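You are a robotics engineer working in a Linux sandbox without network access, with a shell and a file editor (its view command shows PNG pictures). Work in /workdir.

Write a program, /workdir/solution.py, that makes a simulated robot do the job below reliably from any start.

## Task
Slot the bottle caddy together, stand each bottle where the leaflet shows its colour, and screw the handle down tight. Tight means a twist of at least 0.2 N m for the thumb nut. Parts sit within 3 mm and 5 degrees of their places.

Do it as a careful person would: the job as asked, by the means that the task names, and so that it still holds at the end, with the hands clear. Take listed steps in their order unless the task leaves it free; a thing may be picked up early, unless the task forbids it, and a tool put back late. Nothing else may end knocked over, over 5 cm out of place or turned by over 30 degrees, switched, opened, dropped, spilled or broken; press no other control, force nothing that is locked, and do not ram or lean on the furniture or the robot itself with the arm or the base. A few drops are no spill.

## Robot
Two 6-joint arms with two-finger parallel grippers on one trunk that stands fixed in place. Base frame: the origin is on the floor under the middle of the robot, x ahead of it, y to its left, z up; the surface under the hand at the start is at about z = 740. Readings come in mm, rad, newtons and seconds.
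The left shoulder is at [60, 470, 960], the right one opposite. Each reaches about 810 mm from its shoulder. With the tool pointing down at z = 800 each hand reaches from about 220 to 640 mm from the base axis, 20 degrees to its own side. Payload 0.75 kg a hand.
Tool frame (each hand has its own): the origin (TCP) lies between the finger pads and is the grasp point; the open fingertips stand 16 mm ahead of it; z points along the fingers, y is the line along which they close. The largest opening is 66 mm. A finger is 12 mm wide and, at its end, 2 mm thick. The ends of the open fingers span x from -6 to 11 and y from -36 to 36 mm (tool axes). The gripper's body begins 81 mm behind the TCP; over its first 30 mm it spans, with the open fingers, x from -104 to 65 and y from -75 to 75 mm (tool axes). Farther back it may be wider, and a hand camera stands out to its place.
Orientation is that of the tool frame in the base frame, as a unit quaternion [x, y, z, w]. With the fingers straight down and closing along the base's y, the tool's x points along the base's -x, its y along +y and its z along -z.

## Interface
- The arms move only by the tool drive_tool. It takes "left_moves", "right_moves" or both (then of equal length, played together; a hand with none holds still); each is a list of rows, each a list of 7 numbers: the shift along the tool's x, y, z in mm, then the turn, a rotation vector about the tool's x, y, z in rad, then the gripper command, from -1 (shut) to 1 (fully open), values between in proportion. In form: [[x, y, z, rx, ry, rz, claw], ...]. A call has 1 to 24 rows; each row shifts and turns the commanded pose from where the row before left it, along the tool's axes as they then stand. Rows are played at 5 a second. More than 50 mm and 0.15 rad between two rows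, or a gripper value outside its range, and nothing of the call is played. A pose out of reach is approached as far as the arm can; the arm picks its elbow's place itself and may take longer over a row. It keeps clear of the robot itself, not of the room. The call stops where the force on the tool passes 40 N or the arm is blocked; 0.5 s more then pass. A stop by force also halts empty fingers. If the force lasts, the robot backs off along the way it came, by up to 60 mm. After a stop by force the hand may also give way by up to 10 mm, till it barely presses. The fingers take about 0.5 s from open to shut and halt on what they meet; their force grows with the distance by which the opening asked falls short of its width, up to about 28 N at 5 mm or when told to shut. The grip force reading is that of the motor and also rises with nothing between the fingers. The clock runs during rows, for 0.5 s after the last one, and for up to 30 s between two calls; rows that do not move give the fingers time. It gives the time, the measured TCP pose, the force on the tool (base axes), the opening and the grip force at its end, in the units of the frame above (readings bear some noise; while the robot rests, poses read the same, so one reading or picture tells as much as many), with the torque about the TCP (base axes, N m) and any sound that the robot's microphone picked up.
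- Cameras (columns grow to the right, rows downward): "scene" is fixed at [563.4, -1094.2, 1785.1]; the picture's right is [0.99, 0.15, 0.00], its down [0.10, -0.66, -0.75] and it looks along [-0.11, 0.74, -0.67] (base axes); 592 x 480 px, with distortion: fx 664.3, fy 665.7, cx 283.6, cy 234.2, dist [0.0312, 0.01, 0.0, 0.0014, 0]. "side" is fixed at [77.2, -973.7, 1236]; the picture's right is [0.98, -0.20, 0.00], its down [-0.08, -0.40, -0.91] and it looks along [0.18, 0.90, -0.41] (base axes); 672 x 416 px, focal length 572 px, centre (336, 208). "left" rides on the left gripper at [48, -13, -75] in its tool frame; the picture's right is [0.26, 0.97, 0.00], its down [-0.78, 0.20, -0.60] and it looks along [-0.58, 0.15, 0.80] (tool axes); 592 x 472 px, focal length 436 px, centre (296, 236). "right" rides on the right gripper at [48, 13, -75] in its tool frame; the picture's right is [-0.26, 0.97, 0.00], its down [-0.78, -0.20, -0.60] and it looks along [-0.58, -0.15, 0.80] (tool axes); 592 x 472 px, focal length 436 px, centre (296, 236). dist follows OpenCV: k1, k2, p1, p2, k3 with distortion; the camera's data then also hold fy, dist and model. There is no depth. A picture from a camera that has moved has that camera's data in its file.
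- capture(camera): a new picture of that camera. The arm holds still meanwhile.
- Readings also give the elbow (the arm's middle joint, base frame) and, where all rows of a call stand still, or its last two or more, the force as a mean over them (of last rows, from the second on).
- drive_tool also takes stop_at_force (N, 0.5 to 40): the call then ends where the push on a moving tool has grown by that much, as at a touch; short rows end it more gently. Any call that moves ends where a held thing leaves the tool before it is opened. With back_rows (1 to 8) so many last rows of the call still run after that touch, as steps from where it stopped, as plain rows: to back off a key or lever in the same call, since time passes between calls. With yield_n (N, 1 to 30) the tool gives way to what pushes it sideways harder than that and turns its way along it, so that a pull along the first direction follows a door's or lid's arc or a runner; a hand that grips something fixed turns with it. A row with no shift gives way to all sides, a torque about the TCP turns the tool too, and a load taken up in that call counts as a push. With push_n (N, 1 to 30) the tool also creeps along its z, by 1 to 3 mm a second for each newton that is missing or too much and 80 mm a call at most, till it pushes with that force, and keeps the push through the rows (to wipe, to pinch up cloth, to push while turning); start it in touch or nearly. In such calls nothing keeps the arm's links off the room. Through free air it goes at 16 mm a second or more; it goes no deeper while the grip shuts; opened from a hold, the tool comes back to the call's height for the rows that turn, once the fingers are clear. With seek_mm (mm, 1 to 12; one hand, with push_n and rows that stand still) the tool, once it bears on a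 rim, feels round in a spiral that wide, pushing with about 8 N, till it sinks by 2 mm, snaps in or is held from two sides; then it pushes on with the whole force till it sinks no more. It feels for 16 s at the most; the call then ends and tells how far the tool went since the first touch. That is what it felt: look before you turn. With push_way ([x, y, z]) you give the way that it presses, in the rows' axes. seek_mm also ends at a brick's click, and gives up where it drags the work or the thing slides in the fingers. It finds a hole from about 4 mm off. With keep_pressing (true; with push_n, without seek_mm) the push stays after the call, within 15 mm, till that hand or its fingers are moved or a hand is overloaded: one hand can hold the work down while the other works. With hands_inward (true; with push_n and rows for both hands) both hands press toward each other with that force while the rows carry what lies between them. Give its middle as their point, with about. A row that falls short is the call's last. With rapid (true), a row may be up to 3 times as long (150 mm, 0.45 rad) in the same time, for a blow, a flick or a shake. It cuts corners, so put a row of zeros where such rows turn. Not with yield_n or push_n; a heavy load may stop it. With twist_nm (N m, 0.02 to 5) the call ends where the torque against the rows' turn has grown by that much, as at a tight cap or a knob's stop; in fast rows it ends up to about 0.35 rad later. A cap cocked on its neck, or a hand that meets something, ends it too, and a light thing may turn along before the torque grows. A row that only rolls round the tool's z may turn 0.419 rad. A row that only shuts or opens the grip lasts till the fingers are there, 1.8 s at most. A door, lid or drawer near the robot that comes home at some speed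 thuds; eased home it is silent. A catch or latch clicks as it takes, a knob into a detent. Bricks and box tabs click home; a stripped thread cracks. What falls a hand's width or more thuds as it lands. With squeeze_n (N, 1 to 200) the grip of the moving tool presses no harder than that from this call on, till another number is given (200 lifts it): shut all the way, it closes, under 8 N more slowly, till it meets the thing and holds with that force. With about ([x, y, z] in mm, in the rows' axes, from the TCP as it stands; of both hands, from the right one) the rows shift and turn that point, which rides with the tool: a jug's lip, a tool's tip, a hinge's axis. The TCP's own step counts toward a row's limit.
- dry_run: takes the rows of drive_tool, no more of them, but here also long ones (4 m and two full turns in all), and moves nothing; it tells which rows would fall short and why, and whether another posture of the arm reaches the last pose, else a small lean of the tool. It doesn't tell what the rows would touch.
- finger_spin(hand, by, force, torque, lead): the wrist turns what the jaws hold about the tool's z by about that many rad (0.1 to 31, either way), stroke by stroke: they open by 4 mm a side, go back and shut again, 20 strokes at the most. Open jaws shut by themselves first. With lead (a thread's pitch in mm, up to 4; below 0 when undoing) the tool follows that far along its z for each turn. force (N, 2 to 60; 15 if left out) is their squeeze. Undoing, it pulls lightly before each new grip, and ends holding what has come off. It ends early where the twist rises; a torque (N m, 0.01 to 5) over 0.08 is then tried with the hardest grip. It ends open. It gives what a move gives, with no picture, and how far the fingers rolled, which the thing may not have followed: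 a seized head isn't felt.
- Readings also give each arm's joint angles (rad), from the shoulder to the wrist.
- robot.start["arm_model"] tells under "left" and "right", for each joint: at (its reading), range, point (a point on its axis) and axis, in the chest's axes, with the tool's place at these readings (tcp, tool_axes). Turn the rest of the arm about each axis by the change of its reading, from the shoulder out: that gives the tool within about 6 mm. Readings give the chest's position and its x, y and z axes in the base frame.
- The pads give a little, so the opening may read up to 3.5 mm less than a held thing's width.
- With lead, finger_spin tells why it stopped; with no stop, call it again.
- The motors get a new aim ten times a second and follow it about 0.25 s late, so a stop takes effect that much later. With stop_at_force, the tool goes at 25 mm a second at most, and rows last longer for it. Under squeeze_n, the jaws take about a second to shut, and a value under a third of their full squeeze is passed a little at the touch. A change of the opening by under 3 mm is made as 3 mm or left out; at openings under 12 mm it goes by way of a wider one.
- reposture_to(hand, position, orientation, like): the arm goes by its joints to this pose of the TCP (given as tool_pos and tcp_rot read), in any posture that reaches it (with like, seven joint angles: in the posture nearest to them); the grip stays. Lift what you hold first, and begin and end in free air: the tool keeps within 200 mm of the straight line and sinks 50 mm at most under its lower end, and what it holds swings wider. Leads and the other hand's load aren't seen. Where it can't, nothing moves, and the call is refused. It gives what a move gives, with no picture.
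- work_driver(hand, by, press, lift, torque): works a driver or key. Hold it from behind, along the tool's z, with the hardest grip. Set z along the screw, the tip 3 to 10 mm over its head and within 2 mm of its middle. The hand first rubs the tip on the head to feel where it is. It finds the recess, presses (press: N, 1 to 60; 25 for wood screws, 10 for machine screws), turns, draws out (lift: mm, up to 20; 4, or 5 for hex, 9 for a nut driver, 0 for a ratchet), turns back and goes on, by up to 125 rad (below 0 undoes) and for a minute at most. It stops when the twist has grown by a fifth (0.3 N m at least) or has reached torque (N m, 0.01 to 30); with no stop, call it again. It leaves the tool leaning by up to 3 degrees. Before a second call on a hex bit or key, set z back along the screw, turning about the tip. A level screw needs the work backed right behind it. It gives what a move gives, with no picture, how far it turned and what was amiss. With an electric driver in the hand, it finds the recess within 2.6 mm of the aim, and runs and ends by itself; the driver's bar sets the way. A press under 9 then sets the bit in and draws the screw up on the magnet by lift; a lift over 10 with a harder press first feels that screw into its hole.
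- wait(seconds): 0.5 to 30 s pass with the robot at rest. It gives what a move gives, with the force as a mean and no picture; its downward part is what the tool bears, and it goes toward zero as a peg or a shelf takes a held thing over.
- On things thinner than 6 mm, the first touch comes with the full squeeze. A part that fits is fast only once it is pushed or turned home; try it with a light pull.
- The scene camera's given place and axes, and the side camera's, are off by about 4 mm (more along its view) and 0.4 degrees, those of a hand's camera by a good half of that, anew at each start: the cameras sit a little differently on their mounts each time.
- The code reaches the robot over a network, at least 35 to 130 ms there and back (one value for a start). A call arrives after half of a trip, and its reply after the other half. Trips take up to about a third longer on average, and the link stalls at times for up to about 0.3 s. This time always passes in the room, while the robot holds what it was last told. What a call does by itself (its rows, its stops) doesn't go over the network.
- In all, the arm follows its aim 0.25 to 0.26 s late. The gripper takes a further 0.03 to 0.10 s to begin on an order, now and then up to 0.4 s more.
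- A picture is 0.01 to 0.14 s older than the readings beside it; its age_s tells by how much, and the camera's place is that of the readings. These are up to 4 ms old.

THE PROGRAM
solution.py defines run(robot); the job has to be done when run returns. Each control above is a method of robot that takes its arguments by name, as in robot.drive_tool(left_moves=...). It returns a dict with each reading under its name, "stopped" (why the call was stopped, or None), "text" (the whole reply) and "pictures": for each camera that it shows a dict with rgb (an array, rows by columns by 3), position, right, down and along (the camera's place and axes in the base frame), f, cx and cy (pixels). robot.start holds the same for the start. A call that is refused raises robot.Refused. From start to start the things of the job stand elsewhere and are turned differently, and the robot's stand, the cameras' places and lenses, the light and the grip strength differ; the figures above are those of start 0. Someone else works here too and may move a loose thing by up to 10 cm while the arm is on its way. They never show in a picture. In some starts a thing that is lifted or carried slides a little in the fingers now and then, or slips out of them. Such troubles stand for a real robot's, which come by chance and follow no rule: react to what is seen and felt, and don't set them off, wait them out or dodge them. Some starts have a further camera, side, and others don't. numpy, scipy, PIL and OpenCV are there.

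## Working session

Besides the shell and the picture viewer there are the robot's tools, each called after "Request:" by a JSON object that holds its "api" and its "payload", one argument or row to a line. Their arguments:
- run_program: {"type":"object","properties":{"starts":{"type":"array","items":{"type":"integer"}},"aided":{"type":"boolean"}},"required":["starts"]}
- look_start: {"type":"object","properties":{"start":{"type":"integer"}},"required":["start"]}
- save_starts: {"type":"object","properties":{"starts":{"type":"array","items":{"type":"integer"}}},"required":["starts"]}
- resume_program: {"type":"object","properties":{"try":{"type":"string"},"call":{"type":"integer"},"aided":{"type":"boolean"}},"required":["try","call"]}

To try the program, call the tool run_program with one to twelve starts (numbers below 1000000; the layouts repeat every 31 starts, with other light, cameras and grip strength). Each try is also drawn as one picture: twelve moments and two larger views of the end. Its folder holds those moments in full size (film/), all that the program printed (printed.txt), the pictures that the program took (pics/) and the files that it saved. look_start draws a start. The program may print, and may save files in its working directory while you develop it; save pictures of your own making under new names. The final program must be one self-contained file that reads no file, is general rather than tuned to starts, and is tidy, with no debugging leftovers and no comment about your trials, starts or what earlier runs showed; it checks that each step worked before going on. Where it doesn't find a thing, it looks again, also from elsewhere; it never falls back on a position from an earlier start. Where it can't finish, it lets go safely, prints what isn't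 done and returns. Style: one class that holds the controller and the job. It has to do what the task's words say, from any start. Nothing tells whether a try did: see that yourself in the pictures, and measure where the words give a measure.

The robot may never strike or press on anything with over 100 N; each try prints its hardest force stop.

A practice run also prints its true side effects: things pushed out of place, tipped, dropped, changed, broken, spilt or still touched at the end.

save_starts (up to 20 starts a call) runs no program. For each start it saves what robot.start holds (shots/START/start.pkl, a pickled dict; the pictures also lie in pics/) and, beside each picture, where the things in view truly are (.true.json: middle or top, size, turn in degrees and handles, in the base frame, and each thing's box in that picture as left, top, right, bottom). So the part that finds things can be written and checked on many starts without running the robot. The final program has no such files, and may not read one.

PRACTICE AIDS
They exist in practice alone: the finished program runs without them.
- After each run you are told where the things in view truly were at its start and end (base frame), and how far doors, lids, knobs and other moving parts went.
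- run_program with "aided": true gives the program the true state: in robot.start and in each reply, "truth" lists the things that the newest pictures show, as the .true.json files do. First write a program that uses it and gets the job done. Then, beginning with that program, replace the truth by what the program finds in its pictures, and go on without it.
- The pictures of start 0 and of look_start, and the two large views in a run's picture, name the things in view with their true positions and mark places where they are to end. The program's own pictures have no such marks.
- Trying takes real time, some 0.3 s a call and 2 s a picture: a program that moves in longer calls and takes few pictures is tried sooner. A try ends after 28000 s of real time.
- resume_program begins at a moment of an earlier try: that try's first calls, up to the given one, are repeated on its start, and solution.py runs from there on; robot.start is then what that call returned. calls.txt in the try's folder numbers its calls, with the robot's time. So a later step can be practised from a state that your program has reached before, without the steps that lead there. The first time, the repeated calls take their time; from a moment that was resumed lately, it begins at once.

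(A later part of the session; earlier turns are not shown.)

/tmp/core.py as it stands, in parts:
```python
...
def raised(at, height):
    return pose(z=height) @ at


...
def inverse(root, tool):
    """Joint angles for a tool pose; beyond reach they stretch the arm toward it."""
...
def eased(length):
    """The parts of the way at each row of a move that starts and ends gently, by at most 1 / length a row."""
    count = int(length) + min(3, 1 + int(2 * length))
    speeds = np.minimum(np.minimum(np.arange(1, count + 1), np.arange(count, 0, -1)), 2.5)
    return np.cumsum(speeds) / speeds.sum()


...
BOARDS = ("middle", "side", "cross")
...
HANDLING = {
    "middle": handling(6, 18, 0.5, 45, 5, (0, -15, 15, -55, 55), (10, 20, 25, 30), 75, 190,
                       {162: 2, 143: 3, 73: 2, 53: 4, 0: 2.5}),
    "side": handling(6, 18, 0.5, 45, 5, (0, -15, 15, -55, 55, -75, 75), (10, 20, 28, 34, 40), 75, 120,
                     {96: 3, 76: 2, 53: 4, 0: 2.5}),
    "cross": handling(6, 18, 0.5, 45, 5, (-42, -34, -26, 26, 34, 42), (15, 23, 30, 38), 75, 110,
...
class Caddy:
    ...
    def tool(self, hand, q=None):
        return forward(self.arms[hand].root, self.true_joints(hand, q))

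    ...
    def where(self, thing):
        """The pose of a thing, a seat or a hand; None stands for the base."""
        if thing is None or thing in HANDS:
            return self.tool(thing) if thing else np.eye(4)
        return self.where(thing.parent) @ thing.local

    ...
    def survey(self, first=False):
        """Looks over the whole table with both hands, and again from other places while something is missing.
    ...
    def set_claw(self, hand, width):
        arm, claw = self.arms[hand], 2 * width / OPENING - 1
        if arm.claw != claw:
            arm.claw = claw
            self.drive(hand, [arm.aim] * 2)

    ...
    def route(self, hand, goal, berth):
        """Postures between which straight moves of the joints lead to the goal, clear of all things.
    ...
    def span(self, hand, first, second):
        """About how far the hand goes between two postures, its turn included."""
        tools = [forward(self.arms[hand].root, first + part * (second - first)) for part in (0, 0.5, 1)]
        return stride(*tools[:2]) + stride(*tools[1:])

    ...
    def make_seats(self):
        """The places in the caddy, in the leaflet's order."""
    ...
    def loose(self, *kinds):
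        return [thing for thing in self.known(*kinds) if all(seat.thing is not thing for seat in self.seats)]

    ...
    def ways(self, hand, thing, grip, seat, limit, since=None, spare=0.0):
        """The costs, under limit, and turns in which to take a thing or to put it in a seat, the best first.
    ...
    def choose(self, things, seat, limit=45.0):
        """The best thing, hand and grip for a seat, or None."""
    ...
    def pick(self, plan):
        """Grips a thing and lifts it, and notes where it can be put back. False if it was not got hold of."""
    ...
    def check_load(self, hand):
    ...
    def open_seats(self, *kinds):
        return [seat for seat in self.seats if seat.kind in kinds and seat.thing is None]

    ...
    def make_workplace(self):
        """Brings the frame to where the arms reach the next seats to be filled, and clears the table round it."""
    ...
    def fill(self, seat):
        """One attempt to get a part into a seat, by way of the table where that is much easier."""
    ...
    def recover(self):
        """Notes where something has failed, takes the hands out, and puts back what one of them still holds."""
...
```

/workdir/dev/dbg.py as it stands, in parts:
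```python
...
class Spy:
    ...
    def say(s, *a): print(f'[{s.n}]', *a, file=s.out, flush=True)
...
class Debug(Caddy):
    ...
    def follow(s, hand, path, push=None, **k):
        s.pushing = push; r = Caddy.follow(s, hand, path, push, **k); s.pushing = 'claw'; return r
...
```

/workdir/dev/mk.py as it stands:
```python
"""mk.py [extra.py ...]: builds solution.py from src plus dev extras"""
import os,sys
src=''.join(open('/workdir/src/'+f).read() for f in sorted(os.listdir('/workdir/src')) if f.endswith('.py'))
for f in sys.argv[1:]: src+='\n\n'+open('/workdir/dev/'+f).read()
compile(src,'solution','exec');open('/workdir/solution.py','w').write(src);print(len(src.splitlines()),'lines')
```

View /workdir/runs/041_start313/film.png

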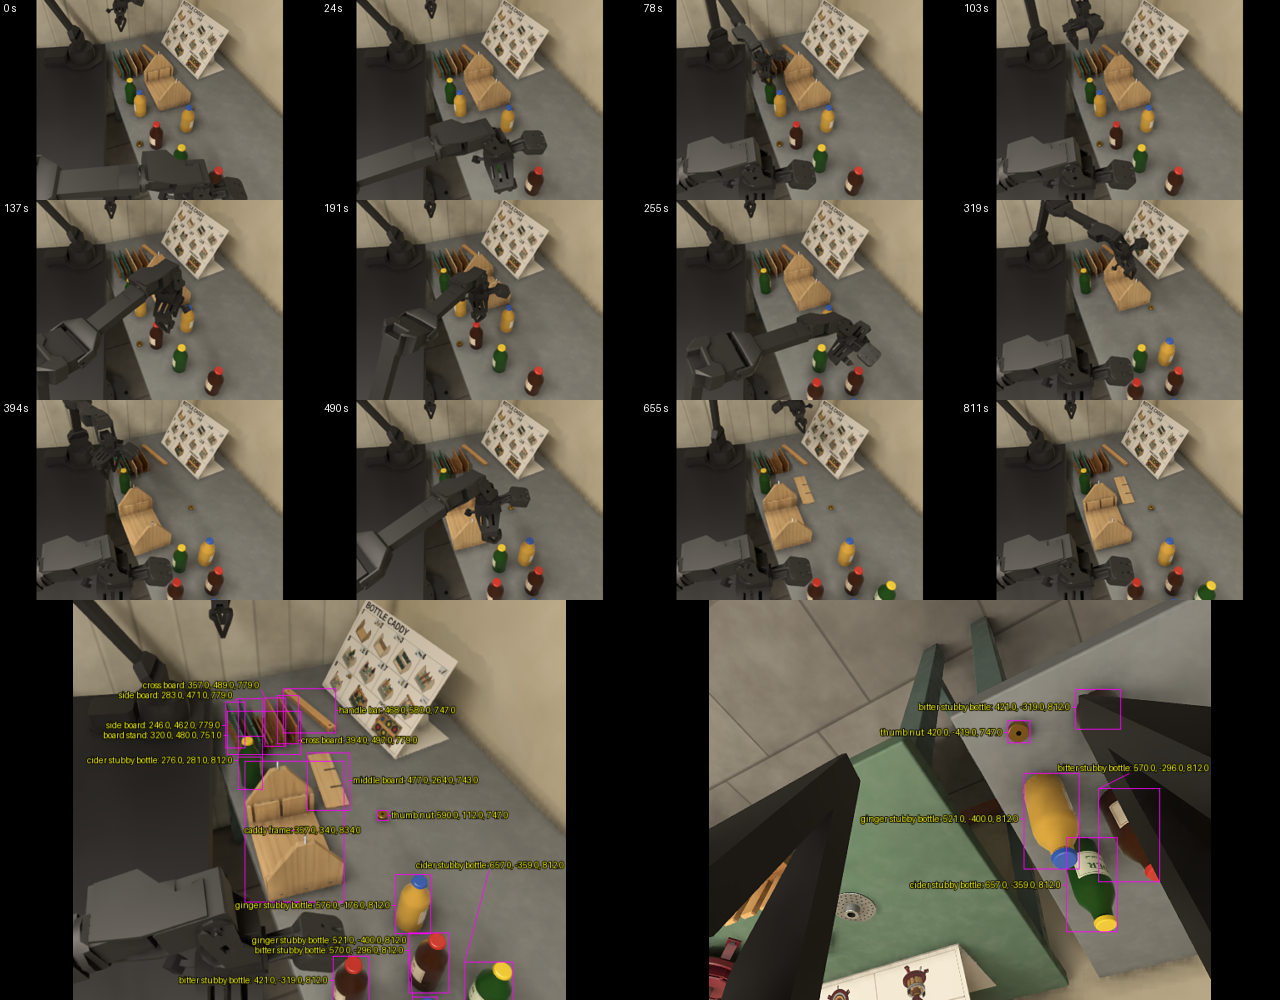

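```bash
cd /workdir; grep -h "slipped out" runs/0[34]*/printed.txt | sed 's/.*Trouble: //' | sort | uniq -c; grep -l "slipped out" runs/0[34]*/printed.txt | wc -l; ls -d runs/03[5-9]* runs/04* | wc -l; grep -E "(middle|side|cross|handle) slipped" runs/0*/printed.txt; cat dev/dbg.py; cat dev/res.py; head -c 600 runs/041_start313/calls.txt
```

```text
      3 the bitter slipped out of the right hand
      1 the cider slipped out of the left hand
      1 the cider slipped out of the right hand
     10 the ginger slipped out of the right hand
      2 the handle slipped out of the left hand
      3 the middle slipped out of the left hand
      4 the nut slipped out of the left hand
      7 the nut slipped out of the right hand
      1 the side slipped out of the left hand
19
40
runs/033_start142/printed.txt:Trouble: the handle slipped out of the left hand
runs/034_start147/printed.txt:Trouble: the side slipped out of the left hand
runs/035_start184/printed.txt:Trouble: the handle slipped out of the left hand
runs/038_start204/printed.txt:Trouble: the middle slipped out of the left hand
runs/041_start306/printed.txt:Trouble: the middle slipped out of the left hand
runs/041_start313/printed.txt:Trouble: the middle slipped out of the left hand
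import pickle, io, time, zlib, base64, traceback
np.set_printoptions(precision=1, suppress=True, linewidth=200, legacy='1.25')
KINDS = ("frame", "stand", "leaflet", *BOARDS, *BOTTLES, "handle", "nut")
class Pk(pickle.Pickler):
    def persistent_id(s, o):
        if isinstance(o, SimpleNamespace) and hasattr(o, 'planes'): return [k for k in KINDS if shape_of(k) is o][0]
class Un(pickle.Unpickler):
    def persistent_load(s, k): return shape_of(k)
def freeze(c):
    b = io.BytesIO(); d = {k: v for k, v in vars(c).items() if k in ('rng', 'covariance', 'arms', 'things', 'frame', 'stand', 'leaflet', 'cells', 'table', 'site', 'seats', 'snags', 'venture', 'stand_moved')}
    d['reading'] = {k: v for k, v in c.reading.items() if k not in ('pictures', 'arm_model', 'truth')}
    Pk(b).dump(d); return zlib.compress(b.getvalue())
def thaw(c, b): vars(c).update(Un(io.BytesIO(zlib.decompress(b))).load())
class Spy:
    def __init__(s, robot):
        s.robot, s.start, s.Refused, s.n, s.out, s.pic, s.truth = robot, robot.start, robot.Refused, 0, open('log.txt', 'w'), None, None
    def say(s, *a): print(f'[{s.n}]', *a, file=s.out, flush=True)
    def __getattr__(s, name):
        def call(**k):
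            r = getattr(s.robot, name)(**k); s.n += 1
            if name == 'capture': s.pic = r['pictures'][k['camera']]; s.truth = r.get('truth')
            else:
                h = k.get('hand') or ('left' if 'left_moves' in k else 'right')
                extra = [l for l in r['text'].split('\n') if not l.startswith(('left_', 'right_', 't:', 'chest', 'left joints', 'right joints', 'stops so', 'stopped in'))]
                s.say('   ', name[:6], h[0], len(k.get(h + '_moves', [])), {a: b for a, b in k.items() if a not in ('left_moves', 'right_moves', 'hand', 'position', 'orientation', 'like')} or '',
                      f"t{r['t']:.0f}", np.array(r[h + '_tool_pos']), 'F', np.array(r[h + '_contact_force']), 'Mz', r[h + '_moment'][2], 'g', r[h + '_grip_force'], 'w', r[h + '_width'], 'STOP ' + str(r['stopped']) if r['stopped'] else '', ' | '.join(extra)[:400])
            return r
        return call
class Debug(Caddy):
    def __init__(s, robot):
        robot = Spy(robot)
        if RESUME: now = robot.start; robot.start = pickle.loads(base64.b64decode(RESUME[0])); robot.n = RESUME[2]
        Caddy.__init__(s, robot)
        if RESUME: thaw(s, base64.b64decode(RESUME[1])); s.reading = {**s.reading, **now}
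        s.say = s.robot.say; s.looks = open('looks.pkl', 'wb'); s.count = 0; s.notes = []
        pickle.dump({k: v for k, v in robot.start.items() if k != 'pictures'} | {'pictures': {h: {**p, 'rgb': p['rgb'][:, :, :0]} for h, p in robot.start['pictures'].items() if h in HANDS}}, s.looks)
    def drive(s, hand, aims, *p, **k):
        q0 = s.joints(hand); ok = Caddy.drive(s, hand, aims, *p, **k); a = s.arms[hand]
        with open('moves.pkl', 'ab') as f: pickle.dump(dict(call=s.robot.n, hand=hand, q0=q0, q=s.joints(hand), cmd=np.array([inverse(shoulder(hand), x) for x in aims]), goal=a.goal, way=a.way, lag=a.lag, held=a.held and a.held.kind, ok=ok, F=s.reading[hand + '_contact_force'], push=s.pushing), f)
        return ok
    pushing = 'claw'
    def follow(s, hand, path, push=None, **k):
        s.pushing = push; r = Caddy.follow(s, hand, path, push, **k); s.pushing = 'claw'; return r
    def snap(s, hand):
        state = freeze(s); v = Caddy.snap(s, hand); p = s.robot.pic
        pickle.dump(dict(hand=hand, call=s.robot.n, state=state, truth=s.robot.truth, pic={**p, 'rgb': cv2.imencode('.png', p['rgb'])[1]}), s.looks); s.looks.flush()
        v.number = s.count; s.count += 1; return v
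    def look(s, hand):
        before = {t.slot: s.where(t) for t in s.known()}; s.notes = []; v = Caddy.look(s, hand); held = [a.held for a in s.arms.values() if a.held]
        s.say(f'  look#{v.number} {hand[0]}', ' '.join(s.notes), '| moved', [f"{t.kind[:3]}{step_between(before[t.slot], s.where(t)) * IN_MM}" for t in s.known() if t.slot in before and (t in held or norm(step_between(before[t.slot], s.where(t)) * IN_MM) > 2.5)]); return v
    def compare(s, v, t, *a, **k):
        r = Caddy.compare(s, v, t, *a, **k)
        if r and (s.last is None or r.fit > s.last.fit): s.last = r
        return r
    last = None
    def study(s, v, t):
        s.last = None; ok = Caddy.study(s, v, t)
        if s.last and (s.last.count > 40 or ok): s.notes.append(f"{'' if ok else '!'}{t.kind[:3]}{100 * s.last.fit:.0f}/{100 * s.last.colour:.0f}")
        return ok
    def misfit(s, t, at):
        r = Caddy.misfit(s, t, at); s.say('  misfit', t.kind, f'h{at[2, 3] - 740:.0f}', np.array(r), f'tilt {tilt(s.where(t)) / DEG:.1f}'); return r
def traced(name):
    def method(s, *a, **k):
        def show(x):
            if hasattr(x, 'grip'): return f"{x.thing.kind}{x.thing.slot} {x.hand} lean{np.degrees(np.arcsin(np.clip(norm(x.grip[:2, 2]), 0, 1))):.0f} cost{x.cost:.0f} at{s.where(x.thing)[:2, 3]}"
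            if hasattr(x, 'kind'): return f"{x.kind}{s.where(x)[:3, 3] if x.local is not None else ''}"
            return x if isinstance(x, str) else ''
        s.say(name.upper(), *map(show, a))
        if name in ('recover', 'fill', 'park', 'drag', 'screw', 'deliver', 'make_workplace', 'centre'): open(f'state_{s.robot.n}_{name}.bin', 'wb').write(freeze(s))
        try: r = getattr(Caddy, name)(s, *a, **k)
        except RuntimeError as e: s.say(name, 'RAISED', e); raise
        if name == 'twist': TW.append(r)
        if r is not None: s.say(name, '->', r)
        return r
    if hasattr(Caddy, name): setattr(Debug, name, method)
for name in ('survey', 'fill', 'park', 'pick', 'deliver', 'drag', 'stand_up', 'find', 'screw', 'make_workplace', 'centre', 'recover', 'twist', 'draw_out_stand'): traced(name)
def report(c):
    c.robot.capture(camera='scene'); T = c.robot.truth
    out = []
    for seat in c.seats:
        if seat.thing and seat.kind in BOTTLES:
            e = (seat.thing.local - seat.local)[:2, 3]; x = f'{e[0]:.1f},{e[1]:.1f}'
            if T:
                f = [t for t in T if 'frame' in t['name']][0]; F = pose(*f['centre'][:2], 740, heading(c.where(c.frame)) + wrap(f['yaw'] * DEG - heading(c.where(c.frame)), np.pi))
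                d = min(((carry(inv(F), t['centre']) - seat.local[:3, 3])[:2] for t in T if seat.kind in t['name']), key=norm, default=[99, 99]); x += f'|{d[0]:.1f},{d[1]:.1f}'
            out.append(x)
    print('bottles', '  '.join(out), 'twists', TW)
TW = []
def run(robot):
    c = Debug(robot); t0 = time.process_time()
    try: MAIN(c)
    except Exception as e: t = '/'.join(f'{f.name}:{f.lineno}' for f in traceback.extract_tb(e.__traceback__)[2:] if f.name != 'method') + ' ' + repr(e); print(t); c.say(t)
    finally:
        open('state_end.bin', 'wb').write(freeze(c)); report(c); print('calls', c.robot.n, 'looks', c.count, 'cpu', round(time.process_time() - t0))
MAIN = lambda c: c.work()
RESUME = None
"""res.py run (lookindex|statefile) main.py|code : builds solution.py that resumes from a frozen state"""
import sys,glob,pickle,base64,zlib,subprocess,os
d=glob.glob(f'/workdir/runs/{sys.argv[1]}*')[0];f=open(d+'/looks.pkl','rb');start=pickle.load(f)
if sys.argv[2].isdigit():
    for i in range(int(sys.argv[2])+1): l=pickle.load(f)
    state,call=l['state'],l['call']-1
else:
    n=glob.glob(d+f'/state_{sys.argv[2]}*')[0];state=open(n,'rb').read();call=int(os.path.basename(n).split('_')[1])
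code=open(sys.argv[3]).read() if sys.argv[3].endswith('.py') else 'def GO(c):\n    '+sys.argv[3].replace('\\n','\n    ')
start.pop('truth',None)
open('/workdir/dev/m_res.py','w').write(f"RESUME=({base64.b64encode(pickle.dumps(start))!r},{base64.b64encode(state)!r},{call})\n{code}\nMAIN=GO\n")
subprocess.run(['python','/workdir/dev/mk.py','dbg.py','m_res.py']);print('resume',os.path.basename(d),'call',call)
1 0.9 s reposture_to
2 2.5 s drive_tool
3 3.3 s reposture_to
4 5.5 s drive_tool
5 5.6 s capture
6 7.9 s drive_tool
7 7.9 s capture
8 10.2 s drive_tool
9 10.3 s capture
10 12.6 s drive_tool
11 12.6 s capture
12 17.8 s drive_tool
13 17.8 s capture
14 21.5 s drive_tool
15 21.6 s capture
16 24.5 s drive_tool
17 24.5 s capture
18 27.1 s drive_tool
19 28.7 s drive_tool
20 28.7 s capture
21 31.0 s drive_tool
22 31.1 s capture
23 33.4 s drive_tool
24 33.4 s capture
25 35.7 s drive_tool
26 35.8 s capture
27 40.9 s drive_tool
28 41.0 s capture
29 44.7 s drive_tool
30 44.7 s capture
31 47.6 s drive_tool
```

```bash
cd /workdir; for r in 034_start147 038_start204 033_start142 035_start184; do echo == $r; cat runs/$r/printed.txt | cut -c1-150 | head -5; n=$(grep -nE "RAISED the (middle|side|handle) slipped" runs/$r/log.txt | head -1 | cut -d: -f1); sed -n "$((n-5)),$((n))p" runs/$r/log.txt | cut -c1-170; done; ls runs/041_start313 runs/041_start313/film; ls runs/041_start313/pics | wc -l; ls runs/041_start313/pics | head -5; cat dev/lk.py; cat dev/py
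```

```text
== 034_start147
Trouble: the left arm finds no clear way
Trouble: the side slipped out of the left hand
Trouble: the ginger has shifted too far in the fingers
The caddy is assembled, filled and screwed tight.
bottles -1.0,-0.7|-0.8,1.0  -1.6,1.3|-1.2,1.0  2.9,-1.9|1.3,1.6  0.5,2.1|0.8,0.3  -0.4,-1.1|1.2,1.4  1.6,1.2|0.9,1.6 twists [0.36, 0.22, 0.34]
[358]   look#114 l sta64/83 sid65/71 cro89/90 | moved []
[359]     drive_ l 9  t661 [374.  182.5 796. ] F [-0.2 -0.5  0.8] Mz 0.06 g 0.1 w 17.9  
[360]     drive_ l 2  t662 [374.1 182.6 796. ] F [ 0.2 -0.3  2.2] Mz 0.02 g 33.3 w 5.1  
[361]     drive_ l 11  t664 [374.3 182.8 847.8] F [ 0.6  1.2 -1.1] Mz -0.02 g 25.7 w 0.0 STOP stopped in row 7 (left hand): the held thing left the tool; the commanded po
[362]     repost l 0  t665 [374.3 182.7 848.3] F [ 0.8  0.4 -0.2] Mz -0.01 g 25.6 w 0.0  
[362] pick RAISED the side slipped out of the left hand
== 038_start204
Trouble: the ginger slipped out of the right hand
Trouble: the left arm was stopped
Trouble: the middle slipped out of the left hand
The caddy is assembled, filled and screwed tight.
bottles 1.1,0.2|0.9,0.4  2.3,0.7|1.3,-0.1  -0.0,0.5|0.6,0.2  -0.0,-0.2|-0.6,-0.2  0.6,0.3|-0.1,0.9  -0.3,-2.7|-0.1,-2.2 twists [0.27, 0.25, 0.33, 0.28
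[286]   look#117 l fra72/83 han97/85 sta47/82 sid74/90 sid75/61 mid79/91 cro80/91 cro83/90 bit61/84 | moved []
[287]     drive_ l 9  t479 [496.9 224.  798.3] F [-3.6  2.2  1. ] Mz -0.05 g 0.1 w 17.6  
[288]     drive_ l 2  t481 [497.3 223.8 798.4] F [-3.2  2.1  1. ] Mz 0.01 g 25.4 w 5.0  
[289]     drive_ l 11  t483 [495.8 222.9 867.2] F [-0.2 -0.7 -2.3] Mz 0.07 g 19.6 w 0.0 STOP stopped in row 9 (left hand): the held thing left the tool; the commanded pos
[290]     repost l 0  t484 [495.6 223.3 867.1] F [ 0.7  0.4 -0.7] Mz 0.01 g 19.5 w 0.0  
[290] pick RAISED the middle slipped out of the left hand
== 033_start142
Trouble: the right arm was stopped
Trouble: the right arm was stopped on its way
Trouble: the handle slipped out of the left hand
Trouble: the nut slipped out of the right hand
Trouble: can't find the nut
[610]   look#249 l han96/89 sta79/70 | moved []
[611]     drive_ l 9  t1022 [617.7 152.5 757.9] F [-6.3  1.7  1.4] Mz 0.05 g 0.1 w 59.8  
[612]     drive_ l 2  t1023 [617.9 150.2 758.6] F [-7.5  2.7  2.2] Mz 0.03 g 32.5 w 23.0  
[613]     drive_ l 7  t1025 [613.8 154.1 785.9] F [-2.   1.9  0.4] Mz 0.01 g 25.9 w 0.0 STOP stopped in row 5 (left hand): the held thing left the tool; the commanded pos
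[614]     repost l 0  t1026 [614.3 153.5 786.8] F [-4.7  2.1  0.4] Mz 0.01 g 26.2 w 0.0  
[614] pick RAISED the handle slipped out of the left hand
== 035_start184
Trouble: the right arm can't bring the cider to its place
Trouble: the ginger slipped out of the right hand
Trouble: the handle slipped out of the left hand
The caddy is assembled, filled and screwed tight.
bottles -0.5,-0.1|-0.4,0.4  0.2,0.1|0.4,-0.4  -0.6,-1.2|-0.3,-1.0  0.5,-0.1|0.5,0.0  0.5,-1.1|1.0,-1.1  -0.8,-1.1|-0.6,-1.9 twists [0.36, 0.37]
[601]   look#261 l han94/82 nut71/89 | moved []
[602]     drive_ l 9  t988 [538.8 240.  756.3] F [-9.1  5.6  9.9] Mz -0.07 g 3.2 w 60.7  
[603]     drive_ l 2  t989 [539.5 236.8 756.2] F [-4.7  1.9  5.5] Mz 0.06 g 32.9 w 23.1  
[604]     drive_ l 7  t991 [538.5 237.2 789.3] F [ 0.6 -0.9  1. ] Mz -0.05 g 25.8 w 0.0 STOP stopped in row 7 (left hand): the held thing left the tool; the commanded pos
[605]     repost l 0  t992 [538.8 237.9 789.2] F [-0.6  0.8 -0.8] Mz 0.06 g 25.9 w 0.0  
[605] pick RAISED the handle slipped out of the left hand
runs/041_start313:
calls.txt
film
film.png
pics
printed.txt
solution.py

runs/041_start313/film:
00_0s.png
01_24s.png
02_78s.png
03_103s.png
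04_137s.png
05_191s.png
06_255s.png
07_319s.png
08_394s.png
09_490s.png
10_655s.png
11_811s.png
328
000_left.json
000_left.png
000_right.json
000_right.png
000_scene.json
from off import *
exec(open('/workdir/dev/dbg.py').read());np.set_printoptions(precision=2)
class Stub:
    Refused=KeyError
    def capture(s,camera): return {'pictures':{camera:s.pic}}
def looks(run):
    f=open((glob.glob(f'/workdir/runs/{run}*/looks.pkl')+glob.glob(f'/workdir/dev/keep/{run}*/looks.pkl'))[0],'rb');out=[]
    try:
        while 1: out.append(pickle.load(f))
    except (EOFError,pickle.UnpicklingError): pass
    r=Stub();r.start=out[0];return r,out[1:]
def at(r,l):
    c=Caddy(r);thaw(c,l['state'] if isinstance(l,dict) else open(l,'rb').read())
    if isinstance(l,dict): r.pic={**l['pic'],'rgb':cv2.imdecode(l['pic']['rgb'],1)}
    return c
def show(r,l,sc=1,learn=True):
    c=at(r,l);v=c.look(l['hand']) if learn else c.snap(l['hand']);v.rgb=r.pic['rgb']
    return c,draw(v,[x for x in (c.compare(v,t) for t in c.known() if t.kind!='leaflet') if x],sc)
#!/bin/bash
cd /workdir/dev; PYTHONPATH=/workdir/dev:$PYTHONPATH python "$@"
```

```bash
cd /workdir; grep -n "reposture" runs/041_start313/calls.txt | head -20; sed -n '205,240p' runs/041_start313/calls.txt | tr '\n' ';'; ls runs/041_start313/pics | grep png | tr '\n' ' ' | cut -c1-2000; echo; grep -hE "^\[[0-9]+\] (pick|deliver|park|centre) RAISED.*slipped" runs/03*/log.txt runs/040*/log.txt | awk '{print $2}' | sort | uniq -c; cat dev/off.py
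```

```text
1:1 0.9 s reposture_to
3:3 3.3 s reposture_to
233:233 433.1 s reposture_to
205 384.1 s drive_tool;206 387.4 s drive_tool;207 387.5 s capture;208 388.9 s drive_tool;209 391.8 s drive_tool;210 391.9 s capture;211 393.5 s drive_tool;212 395.9 s drive_tool;213 396.0 s capture;214 399.5 s drive_tool;215 400.7 s drive_tool;216 404.1 s drive_tool;217 405.1 s drive_tool;218 406.2 s drive_tool;219 409.6 s drive_tool;220 409.7 s capture;221 411.1 s drive_tool;222 413.9 s drive_tool;223 413.9 s capture;224 415.6 s drive_tool;225 419.4 s drive_tool;226 421.4 s drive_tool;227 421.4 s capture;228 424.1 s drive_tool;229 425.3 s drive_tool;230 428.1 s drive_tool;231 428.1 s capture;232 432.3 s drive_tool;233 433.1 s reposture_to;234 434.3 s drive_tool;235 436.3 s drive_tool;236 439.5 s drive_tool;237 440.8 s drive_tool;238 440.9 s capture;239 443.2 s drive_tool;240 443.3 s capture;000_left.png 000_right.png 000_scene.png 000_side.png 006_right.png 008_right.png 010_right.png 013_right.png 016_right.png 018_right.png 021_right.png 024_left.png 027_left.png 029_left.png 031_left.png 034_left.png 036_left.png 039_left.png 043_left.png 048_left.png 053_left.png 055_left.png 059_left.png 063_left.png 065_left.png 068_left.png 070_left.png 074_left.png 076_left.png 079_left.png 082_right.png 085_right.png 087_right.png 089_right.png 092_right.png 094_right.png 096_right.png 101_left.png 106_left.png 109_left.png 111_left.png 115_left.png 120_right.png 124_right.png 129_right.png 131_right.png 134_right.png 138_right.png 141_right.png 144_right.png 149_right.png 155_right.png 157_right.png 160_right.png 164_right.png 168_right.png 172_right.png 174_right.png 177_right.png 181_right.png 185_right.png 191_right.png 193_right.png 196_right.png 202_left.png 209_left.png 213_left.png 217_right.png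 225_right.png 228_right.png 233_left.png 240_left.png 243_left.png 247_left.png 254_left.png 257_left.png 262_left.png 266_left.png 274_left.png 276_left.png 278_left.png 280_left.png 282_left.png 284_left.png 286_left.png 290_right.png 292_right.png 294_right.png 296_right.png 298_right.png 300_right.png 302_right.png 304_right.png 307_right.png 309_right.png 311_right.png 314_right.png 317_right.png 319_right.png 323_left.png 325_left.png 327_left.png 329_left.png 331_left.png 333_left.png 338_right.png 342_right.png 347_right.png 349_right.png 352_right.png 357_right.png 359_right.png 361_right.png 363_right.png 366_right.png 368_right.png 370_right.png 373_left.png 376_left.png 378_left.png 380_left.png 382_left.png 384_left.png 386_left.png 388_left.png 390_left.png 392_left.png 394_left.png 397_left.png 399_left.png 401_left.png 404_right.png 406_right.png 408_right.png 410_right.png 412_right.png 414_right.png 417_right.png 419_right.png 421_right.png 423_right.png 425_right.png 427_right.png 429_right.png 432_left.png 434_left.png 436_left.png 438_left.

     16 deliver
      9 park
     12 pick
"""offline helpers: replay logged pictures through the filter"""
import os
os.environ['OMP_NUM_THREADS']='1'
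import pickle,sys,time,glob,collections
src=''.join(open('/workdir/src/'+f).read() for f in sorted(os.listdir('/workdir/src')) if f.endswith('.py'))
open('/tmp/core.py','w').write(src)
exec(compile(src,'/tmp/core.py','exec'),globals())
cv2.setNumThreads(1)
np.set_printoptions(precision=2,suppress=True,linewidth=180,legacy='1.25')
TRUTH=pickle.load(open('/workdir/dev/truth.pkl','rb'))
class Replay:
    Refused=KeyError
    def __init__(s,start): s.start=pickle.load(open(f'/workdir/shots/{start}/start.pkl','rb'))
    def capture(s,camera): return {'pictures':{camera:s.pic}}
def load(c,l):
    c.reading=l['r'];c.robot.pic=l['pic'];v=c.snap(l['cam']);v.rgb=l['pic']['rgb'];return v
def kind_of(n):
    for k in('frame','stand','middle','side','cross','cider','bitter','ginger','handle','nut'):
        if k in n: return k
def seed(c,things,sd=1.):
    things=[t for t in things if t['centre'][1]>-600]
    m=[t for t in things if 'middle' in t['name']][0];x=[t for t in things if 'cross' in t['name']][0]
    S=pose(*m['centre'][:2],740,m['yaw']*DEG)
    if (inv(S)@np.r_[x['centre'],1])[1]<0: S=S@pose(yaw=np.pi)
    c.anchor(c.stand,None,S,resting('stand',sd,.01))
    for t in things:
        k=kind_of(t['name'])
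        if k and k not in BOARDS+('stand',):
            th=[x for x in c.things if x.kind==k and x.lost][0]
            c.anchor(th,None,pose(*t['centre'][:2],740,t['yaw']*DEG*(k not in ROUND)),resting(k,sd,.01))
def draw(v,results,sc=1,mask=False):
    im=cv2.resize(v.rgb[:,:,::-1].copy(),None,fx=sc,fy=sc,interpolation=cv2.INTER_CUBIC)
    if mask:
        m=cv2.resize(v.mask.astype(np.uint8),None,fx=sc,fy=sc,interpolation=0);im[cv2.morphologyEx(m,cv2.MORPH_GRADIENT,np.ones((2,2)))>0]=(255,0,255)
    for r in results:
        for u,w in zip(r.pixels,r.weight): cv2.circle(im,tuple(((u+.5)*sc).astype(int)),1 if sc>=2 else 0,(0,int(255*w),int(255*(1-w))),-1)
    return cv2.rotate(im,cv2.ROTATE_180)
def sheet(ims,n,name='a'):
    ims=list(ims)
    while len(ims)%n: ims.append(ims[0]*0)
    cv2.imwrite(f'/workdir/view/{name}.png',np.vstack([np.hstack(ims[i:i+n]) for i in range(0,len(ims),n)]))
def moves(run):
    f=open(glob.glob(f'/workdir/runs/{run}/moves.pkl')[0],'rb');o=[]
    try:
        while 1:o.append(pickle.load(f))
    except EOFError: return o
```

```bash
cd /workdir/dev; cp -r ../src src_bak6; cat > m_drop.py <<'EOF'
RNG = np.random.default_rng(0)
def drop_on_way(c, hand, seat, part):
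    arm = c.arms[hand]; thing = arm.held
    turn = (c.ways(hand, thing, inv(thing.local), seat, 90, c.tool(hand), 8) or [(0, np.eye(4))])[0][1]
    goal = inverse(arm.root, raised(c.where(seat) @ turn @ inv(thing.local), seat.entry))
    path = c.route(hand, goal, 22) or c.route(hand, goal, 10)
    if path:
        qs = [a + p * (b - a) for a, b in zip(path, path[1:]) for p in eased(c.span(hand, a, b) / 28)]
        c.follow(hand, qs[:max(1, int(part * len(qs)))])
    print('DROP', thing.kind, f'{part:.2f}', c.where(thing)[:3, 3]); c.say('DROP', thing.kind)
    c.set_claw(hand, HANDLING[thing.kind].width + 14); c.set_claw(hand, 0); c.check_load(hand)
def GO(c):
    global RNG
    RNG = np.random.default_rng(int(abs(c.reading['left_tool_pos'][0]) * 10))
    c.survey(True); c.seats = c.make_seats(); c.make_workplace()
    done = RNG.integers(0, 3)
    for k, kind in enumerate(BOARDS):
        for _ in range(4):
            if k < done and c.open_seats(kind): c.fill(c.open_seats(kind)[0])
    for kind in BOARDS[done:] + ('handle',) * (done > 0):
        seat = c.open_seats(kind)[0]
        plan = c.choose(c.loose(kind), seat, 90)
        try:
            if plan and c.pick(plan): drop_on_way(c, plan.hand, seat, RNG.uniform(0.1, 0.9))
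        except RuntimeError as e: c.recover()
    c.survey()
MAIN = GO
EOF
python mk.py dbg.py m_drop.py; cd ..; for d in runs/03[89]* runs/040*; do echo -n "$(basename $d | cut -c10-):$(grep -m1 -E '^\[[0-9]+\] FILL' $d/log.txt | cut -d' ' -f1) "; done
```

```text
2365 lines
200:[81] 201:[126] 202:[153] 203:[131] 204:[156] 205:[97] 206:[94] 207:[167] 208:[62] 209:[187] 210:[125] 211:[127] 212:[130] 213:[98] 214:[117] 215:[105] 216:[124] 217:[128] 218:[123] 219:[114] 220:[144] 221:[106] 222:[125] 225:[164] 
```

Request:
{"api": "run_program", "payload": {
  "starts": [200,208,205,206,213,215],
  "aided": true
}}

```text
start 200: the program ran to its end; ended at 200 s after 115 calls; force stops 0; side effects: none; picture: runs/042_start200/film.png
truly, at the start (base frame, mm): caddy frame middle [459.0, 141.0, 834.0], turned 4.0 degrees; side board middle [308.0, 347.0, 779.0], turned -94.0 degrees; side board middle [346.0, 345.0, 779.0], turned -94.0 degrees; middle board middle [384.0, 342.0, 779.0], turned -94.0 degrees; cross board middle [422.0, 340.0, 779.0], turned -94.0 degrees; cross board middle [460.0, 337.0, 779.0], turned -94.0 degrees; bitter stubby bottle middle [579.0, -349.0, 812.0], turned -8.0 degrees; bitter stubby bottle middle [591.0, -37.0, 812.0], turned 159.0 degrees; cider stubby bottle middle [425.0, -251.0, 812.0], turned 35.0 degrees; cider stubby bottle middle [357.0, -349.0, 812.0], turned -173.0 degrees; ginger stubby bottle middle [460.0, -63.0, 812.0], turned 38.0 degrees; ginger stubby bottle middle [692.0, -213.0, 812.0], turned -17.0 degrees; handle bar middle [610.0, 394.0, 747.0], turned 106.0 degrees; thumb nut middle [478.0, -146.0, 747.0], turned -6.0 degrees; thumb nut middle [333.0, -47.0, 747.0], turned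 8.0 degrees; board stand middle [384.0, 342.0, 751.0], turned -94.0 degrees
truly, at the end (base frame, mm): caddy frame middle [459.0, 141.0, 834.0], turned 4.0 degrees; side board middle [307.0, 347.0, 779.0], turned -94.0 degrees; side board middle [345.0, 345.0, 779.0], turned -94.0 degrees; middle board middle [458.0, 141.0, 783.0], turned 4.0 degrees; cross board middle [421.0, 340.0, 779.0], turned -94.0 degrees; cross board middle [459.0, 337.0, 779.0], turned -94.0 degrees; bitter stubby bottle middle [579.0, -349.0, 812.0], turned -8.0 degrees; bitter stubby bottle middle [591.0, -37.0, 812.0], turned 159.0 degrees; cider stubby bottle middle [425.0, -251.0, 812.0], turned 35.0 degrees; cider stubby bottle middle [357.0, -349.0, 812.0], turned -173.0 degrees; ginger stubby bottle middle [460.0, -438.0, 812.0], turned 8.0 degrees; ginger stubby bottle middle [692.0, -213.0, 812.0], turned -17.0 degrees; handle bar middle [610.0, 394.0, 747.0], turned 106.0 degrees; thumb nut middle [538.0, -259.0, 747.0], turned -36.0 degrees; thumb nut middle [356.0, -497.0, 747.0], turned -6.0 degrees; board stand middle [383.0, 342.0, 751.0], turned -94.0 degrees
 TypeError("can't multiply sequence by non-int of type 'numpy.bool'")
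bottles  twists []
calls 115 looks 45 cpu 38

start 208: the program ran to its end; ended at 184 s after 93 calls; force stops 0; side effects: none; picture: runs/042_start208/film.png
truly, at the start (base frame, mm): caddy frame middle [471.0, 131.0, 834.0], turned 112.0 degrees; side board middle [273.0, 401.0, 779.0], turned -76.0 degrees; side board middle [310.0, 410.0, 779.0], turned -76.0 degrees; middle board middle [346.0, 420.0, 779.0], turned -76.0 degrees; cross board middle [383.0, 429.0, 779.0], turned -76.0 degrees; cross board middle [420.0, 438.0, 779.0], turned -76.0 degrees; bitter stubby bottle middle [478.0, -274.0, 812.0], turned 163.0 degrees; bitter stubby bottle middle [729.0, -220.0, 812.0], turned -30.0 degrees; cider stubby bottle middle [615.0, -402.0, 812.0], turned 114.0 degrees; cider stubby bottle middle [599.0, -195.0, 812.0], turned 71.0 degrees; ginger stubby bottle middle [502.0, -57.0, 812.0], turned 145.0 degrees; ginger stubby bottle middle [604.0, -72.0, 812.0], turned 73.0 degrees; handle bar middle [534.0, 439.0, 747.0], turned 76.0 degrees; thumb nut middle [677.0, 320.0, 747.0], turned 98.0 degrees; board stand middle [346.0, 420.0, 751.0], turned -76.0 degrees; leaflet middle [790.0, 428.0, 873.0], turned -75.0 degrees
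truly, at the end (base frame, mm): caddy frame middle [415.0, 131.0, 834.0], turned 110.0 degrees; side board middle [273.0, 401.0, 779.0], turned -76.0 degrees; side board middle [310.0, 410.0, 779.0], turned -76.0 degrees; middle board middle [346.0, 420.0, 779.0], turned -76.0 degrees; cross board middle [383.0, 429.0, 779.0], turned -76.0 degrees; cross board middle [420.0, 438.0, 779.0], turned -76.0 degrees; bitter stubby bottle middle [478.0, -274.0, 812.0], turned 163.0 degrees; bitter stubby bottle middle [729.0, -220.0, 812.0], turned -30.0 degrees; cider stubby bottle middle [615.0, -402.0, 812.0], turned 114.0 degrees; cider stubby bottle middle [609.0, -289.0, 812.0], turned 56.0 degrees; ginger stubby bottle middle [487.0, -407.0, 812.0], turned 100.0 degrees; ginger stubby bottle middle [604.0, -72.0, 812.0], turned 73.0 degrees; handle bar middle [534.0, 439.0, 747.0], turned 76.0 degrees; thumb nut middle [677.0, 320.0, 747.0], turned 98.0 degrees; board stand middle [346.0, 420.0, 751.0], turned -76.0 degrees
 TypeError("can't multiply sequence by non-int of type 'numpy.bool'")
bottles  twists []
calls 93 looks 30 cpu 32

start 205: the program ran to its end; ended at 230 s after 131 calls; force stops 0; side effects: none; picture: runs/042_start205/film.png
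truly, at the start (base frame, mm): caddy frame middle [443.0, 38.0, 834.0], turned -92.0 degrees; side board middle [340.0, 308.0, 779.0], turned -93.0 degrees; side board middle [378.0, 305.0, 779.0], turned -93.0 degrees; middle board middle [416.0, 303.0, 779.0], turned -93.0 degrees; cross board middle [454.0, 301.0, 779.0], turned -93.0 degrees; cross board middle [492.0, 299.0, 779.0], turned -93.0 degrees; bitter stubby bottle middle [427.0, -288.0, 812.0], turned 116.0 degrees; bitter stubby bottle middle [526.0, -374.0, 812.0], turned -87.0 degrees; cider stubby bottle middle [443.0, -455.0, 812.0], turned -17.0 degrees; cider stubby bottle middle [405.0, -147.0, 812.0], turned -108.0 degrees; ginger stubby bottle middle [574.0, -184.0, 812.0], turned -48.0 degrees; ginger stubby bottle middle [287.0, -137.0, 812.0], turned 43.0 degrees; handle bar middle [597.0, 251.0, 747.0], turned 84.0 degrees; thumb nut middle [273.0, 292.0, 747.0], turned -62.0 degrees; thumb nut middle [289.0, 76.0, 747.0], turned -18.0 degrees; board stand middle [416.0, 303.0, 751.0], turned -93.0 degrees
truly, at the end (base frame, mm): caddy frame middle [432.0, 62.0, 834.0], turned -86.0 degrees; side board middle [339.0, 308.0, 779.0], turned -93.0 degrees; side board middle [377.0, 306.0, 779.0], turned -93.0 degrees; middle board middle [432.0, 62.0, 783.0], turned -86.0 degrees; cross board middle [453.0, 301.0, 779.0], turned -93.0 degrees; cross board middle [491.0, 299.0, 779.0], turned -93.0 degrees; bitter stubby bottle middle [427.0, -288.0, 812.0], turned 116.0 degrees; bitter stubby bottle middle [526.0, -374.0, 812.0], turned -87.0 degrees; cider stubby bottle middle [443.0, -455.0, 812.0], turned -17.0 degrees; cider stubby bottle middle [319.0, -381.0, 812.0], turned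 -123.0 degrees; ginger stubby bottle middle [574.0, -184.0, 812.0], turned -48.0 degrees; ginger stubby bottle middle [297.0, -520.0, 812.0], turned -17.0 degrees; handle bar middle [597.0, 251.0, 747.0], turned 84.0 degrees; thumb nut middle [273.0, 292.0, 747.0], turned -62.0 degrees; thumb nut middle [281.0, 481.0, 747.0], turned 44.0 degrees; board stand middle [415.0, 303.0, 751.0], turned -93.0 degrees
 TypeError("can't multiply sequence by non-int of type 'numpy.bool'")
bottles  twists []
calls 131 looks 48 cpu 39

start 206: the program ran to its end; ended at 242 s after 129 calls; force stops 0; side effects: none; picture: runs/042_start206/film.png
truly, at the start (base frame, mm): caddy frame middle [431.0, -19.0, 834.0], turned 155.0 degrees; side board middle [311.0, 311.0, 779.0], turned -98.0 degrees; side board middle [349.0, 306.0, 779.0], turned -98.0 degrees; middle board middle [386.0, 300.0, 779.0], turned -98.0 degrees; cross board middle [424.0, 295.0, 779.0], turned -98.0 degrees; cross board middle [462.0, 290.0, 779.0], turned -98.0 degrees; bitter stubby bottle middle [656.0, -183.0, 812.0], turned -34.0 degrees; bitter stubby bottle middle [508.0, -264.0, 812.0], turned -146.0 degrees; cider stubby bottle middle [353.0, -437.0, 812.0], turned 174.0 degrees; cider stubby bottle middle [362.0, -344.0, 812.0], turned 86.0 degrees; ginger stubby bottle middle [363.0, -221.0, 812.0], turned 52.0 degrees; ginger stubby bottle middle [559.0, -437.0, 812.0], turned -80.0 degrees; handle bar middle [626.0, 277.0, 747.0], turned 123.0 degrees; thumb nut middle [560.0, 142.0, 747.0], turned -69.0 degrees; thumb nut middle [377.0, 166.0, 747.0], turned 75.0 degrees; board stand middle [386.0, 300.0, 751.0], turned -98.0 degrees
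truly, at the end (base frame, mm): caddy frame middle [336.0, 35.0, 834.0], turned 85.0 degrees; side board middle [311.0, 311.0, 779.0], turned -98.0 degrees; side board middle [349.0, 306.0, 779.0], turned -98.0 degrees; middle board middle [336.0, 35.0, 783.0], turned -94.0 degrees; cross board middle [424.0, 295.0, 779.0], turned -98.0 degrees; cross board middle [462.0, 290.0, 779.0], turned -98.0 degrees; bitter stubby bottle middle [656.0, -183.0, 812.0], turned -34.0 degrees; bitter stubby bottle middle [508.0, -264.0, 812.0], turned -146.0 degrees; cider stubby bottle middle [353.0, -437.0, 812.0], turned 174.0 degrees; cider stubby bottle middle [362.0, -344.0, 812.0], turned 86.0 degrees; ginger stubby bottle middle [439.0, -541.0, 812.0], turned 7.0 degrees; ginger stubby bottle middle [559.0, -437.0, 812.0], turned -80.0 degrees; handle bar middle [626.0, 277.0, 747.0], turned 123.0 degrees; thumb nut middle [560.0, 142.0, 747.0], turned -69.0 degrees; thumb nut middle [504.0, 458.0, 747.0], turned 121.0 degrees; board stand middle [386.0, 301.0, 751.0], turned -98.0 degrees
 TypeError("can't multiply sequence by non-int of type 'numpy.bool'")
bottles  twists []
calls 129 looks 46 cpu 38

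start 213: the program ran to its end; ended at 188 s after 97 calls; force stops 0; side effects: none; picture: runs/042_start213/film.png
truly, at the start (base frame, mm): caddy frame middle [540.0, 119.0, 834.0], turned -15.0 degrees; side board middle [380.0, 400.0, 779.0], turned -104.0 degrees; side board middle [417.0, 391.0, 779.0], turned -104.0 degrees; middle board middle [453.0, 381.0, 779.0], turned -104.0 degrees; cross board middle [490.0, 372.0, 779.0], turned -104.0 degrees; cross board middle [527.0, 362.0, 779.0], turned -104.0 degrees; bitter stubby bottle middle [553.0, -117.0, 812.0], turned 101.0 degrees; bitter stubby bottle middle [423.0, -297.0, 812.0], turned 116.0 degrees; cider stubby bottle middle [654.0, -90.0, 812.0], turned 62.0 degrees; cider stubby bottle middle [541.0, -348.0, 812.0], turned 149.0 degrees; ginger stubby bottle middle [388.0, -44.0, 812.0], turned 172.0 degrees; ginger stubby bottle middle [500.0, -210.0, 812.0], turned -94.0 degrees; handle bar middle [688.0, 429.0, 747.0], turned 97.0 degrees; thumb nut middle [322.0, 215.0, 747.0], turned -26.0 degrees; thumb nut middle [301.0, 347.0, 747.0], turned -24.0 degrees; board stand middle [453.0, 381.0, 751.0], turned -104.0 degrees
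truly, at the end (base frame, mm): caddy frame middle [461.0, 126.0, 834.0], turned -9.0 degrees; side board middle [380.0, 400.0, 779.0], turned -104.0 degrees; side board middle [417.0, 391.0, 779.0], turned -104.0 degrees; middle board middle [453.0, 381.0, 779.0], turned -104.0 degrees; cross board middle [490.0, 372.0, 779.0], turned -104.0 degrees; cross board middle [527.0, 362.0, 779.0], turned -104.0 degrees; bitter stubby bottle middle [553.0, -117.0, 812.0], turned 101.0 degrees; bitter stubby bottle middle [423.0, -297.0, 812.0], turned 116.0 degrees; cider stubby bottle middle [654.0, -90.0, 812.0], turned 62.0 degrees; cider stubby bottle middle [541.0, -348.0, 812.0], turned 149.0 degrees; ginger stubby bottle middle [344.0, -398.0, 812.0], turned 142.0 degrees; ginger stubby bottle middle [462.0, -458.0, 812.0], turned -109.0 degrees; handle bar middle [688.0, 429.0, 747.0], turned 97.0 degrees; thumb nut middle [338.0, 560.0, 747.0], turned 19.0 degrees; thumb nut middle [301.0, 347.0, 747.0], turned -24.0 degrees; board stand middle [453.0, 381.0, 751.0], turned -104.0 degrees
 TypeError("can't multiply sequence by non-int of type 'numpy.bool'")
bottles  twists []
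calls 97 looks 32 cpu 32

start 215: the program ran to its end; ended at 302 s after 177 calls; force stops 0; side effects: none; picture: runs/042_start215/film.png
truly, at the start (base frame, mm): caddy frame middle [435.0, 27.0, 834.0], turned -84.0 degrees; side board middle [289.0, 304.0, 779.0], turned -80.0 degrees; side board middle [326.0, 310.0, 779.0], turned -80.0 degrees; middle board middle [364.0, 317.0, 779.0], turned -80.0 degrees; cross board middle [401.0, 324.0, 779.0], turned -80.0 degrees; cross board middle [438.0, 330.0, 779.0], turned -80.0 degrees; bitter stubby bottle middle [637.0, -95.0, 812.0], turned 137.0 degrees; bitter stubby bottle middle [556.0, -423.0, 812.0], turned 104.0 degrees; cider stubby bottle middle [425.0, -437.0, 812.0], turned 94.0 degrees; cider stubby bottle middle [320.0, -243.0, 812.0], turned 122.0 degrees; ginger stubby bottle middle [570.0, -198.0, 812.0], turned 168.0 degrees; ginger stubby bottle middle [275.0, -129.0, 812.0], turned -129.0 degrees; handle bar middle [544.0, 213.0, 747.0], turned -86.0 degrees; thumb nut middle [612.0, 35.0, 747.0], turned -173.0 degrees; thumb nut middle [457.0, -284.0, 747.0], turned 45.0 degrees; board stand middle [364.0, 317.0, 751.0], turned -80.0 degrees
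truly, at the end (base frame, mm): caddy frame middle [389.0, 50.0, 834.0], turned -66.0 degrees; side board middle [327.0, 23.0, 783.0], turned -66.0 degrees; side board middle [451.0, 77.0, 783.0], turned -66.0 degrees; middle board middle [389.0, 50.0, 783.0], turned -66.0 degrees; cross board middle [401.0, 324.0, 779.0], turned -80.0 degrees; cross board middle [439.0, 330.0, 779.0], turned -80.0 degrees; bitter stubby bottle middle [637.0, -95.0, 812.0], turned 137.0 degrees; bitter stubby bottle middle [556.0, -423.0, 812.0], turned 104.0 degrees; cider stubby bottle middle [425.0, -437.0, 812.0], turned 94.0 degrees; cider stubby bottle middle [318.0, -517.0, 812.0], turned 77.0 degrees; ginger stubby bottle middle [570.0, -198.0, 812.0], turned 168.0 degrees; ginger stubby bottle middle [319.0, -379.0, 812.0], turned -159.0 degrees; handle bar middle [544.0, 213.0, 747.0], turned -86.0 degrees; thumb nut middle [612.0, 35.0, 747.0], turned -173.0 degrees; thumb nut middle [457.0, -284.0, 747.0], turned 45.0 degrees; board stand middle [364.0, 317.0, 751.0], turned -80.0 degrees
 TypeError("can't multiply sequence by non-int of type 'numpy.bool'")
bottles  twists []
calls 177 looks 73 cpu 47
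```

```bash
cd /workdir/dev; sed -i 's/done = RNG.integers(0, 3)/done = int(RNG.integers(0, 3))/' m_drop.py; python mk.py dbg.py m_drop.py; rm -rf ../runs/042_*/pics ../runs/042_*/looks.pkl
```

```text
2365 lines
```

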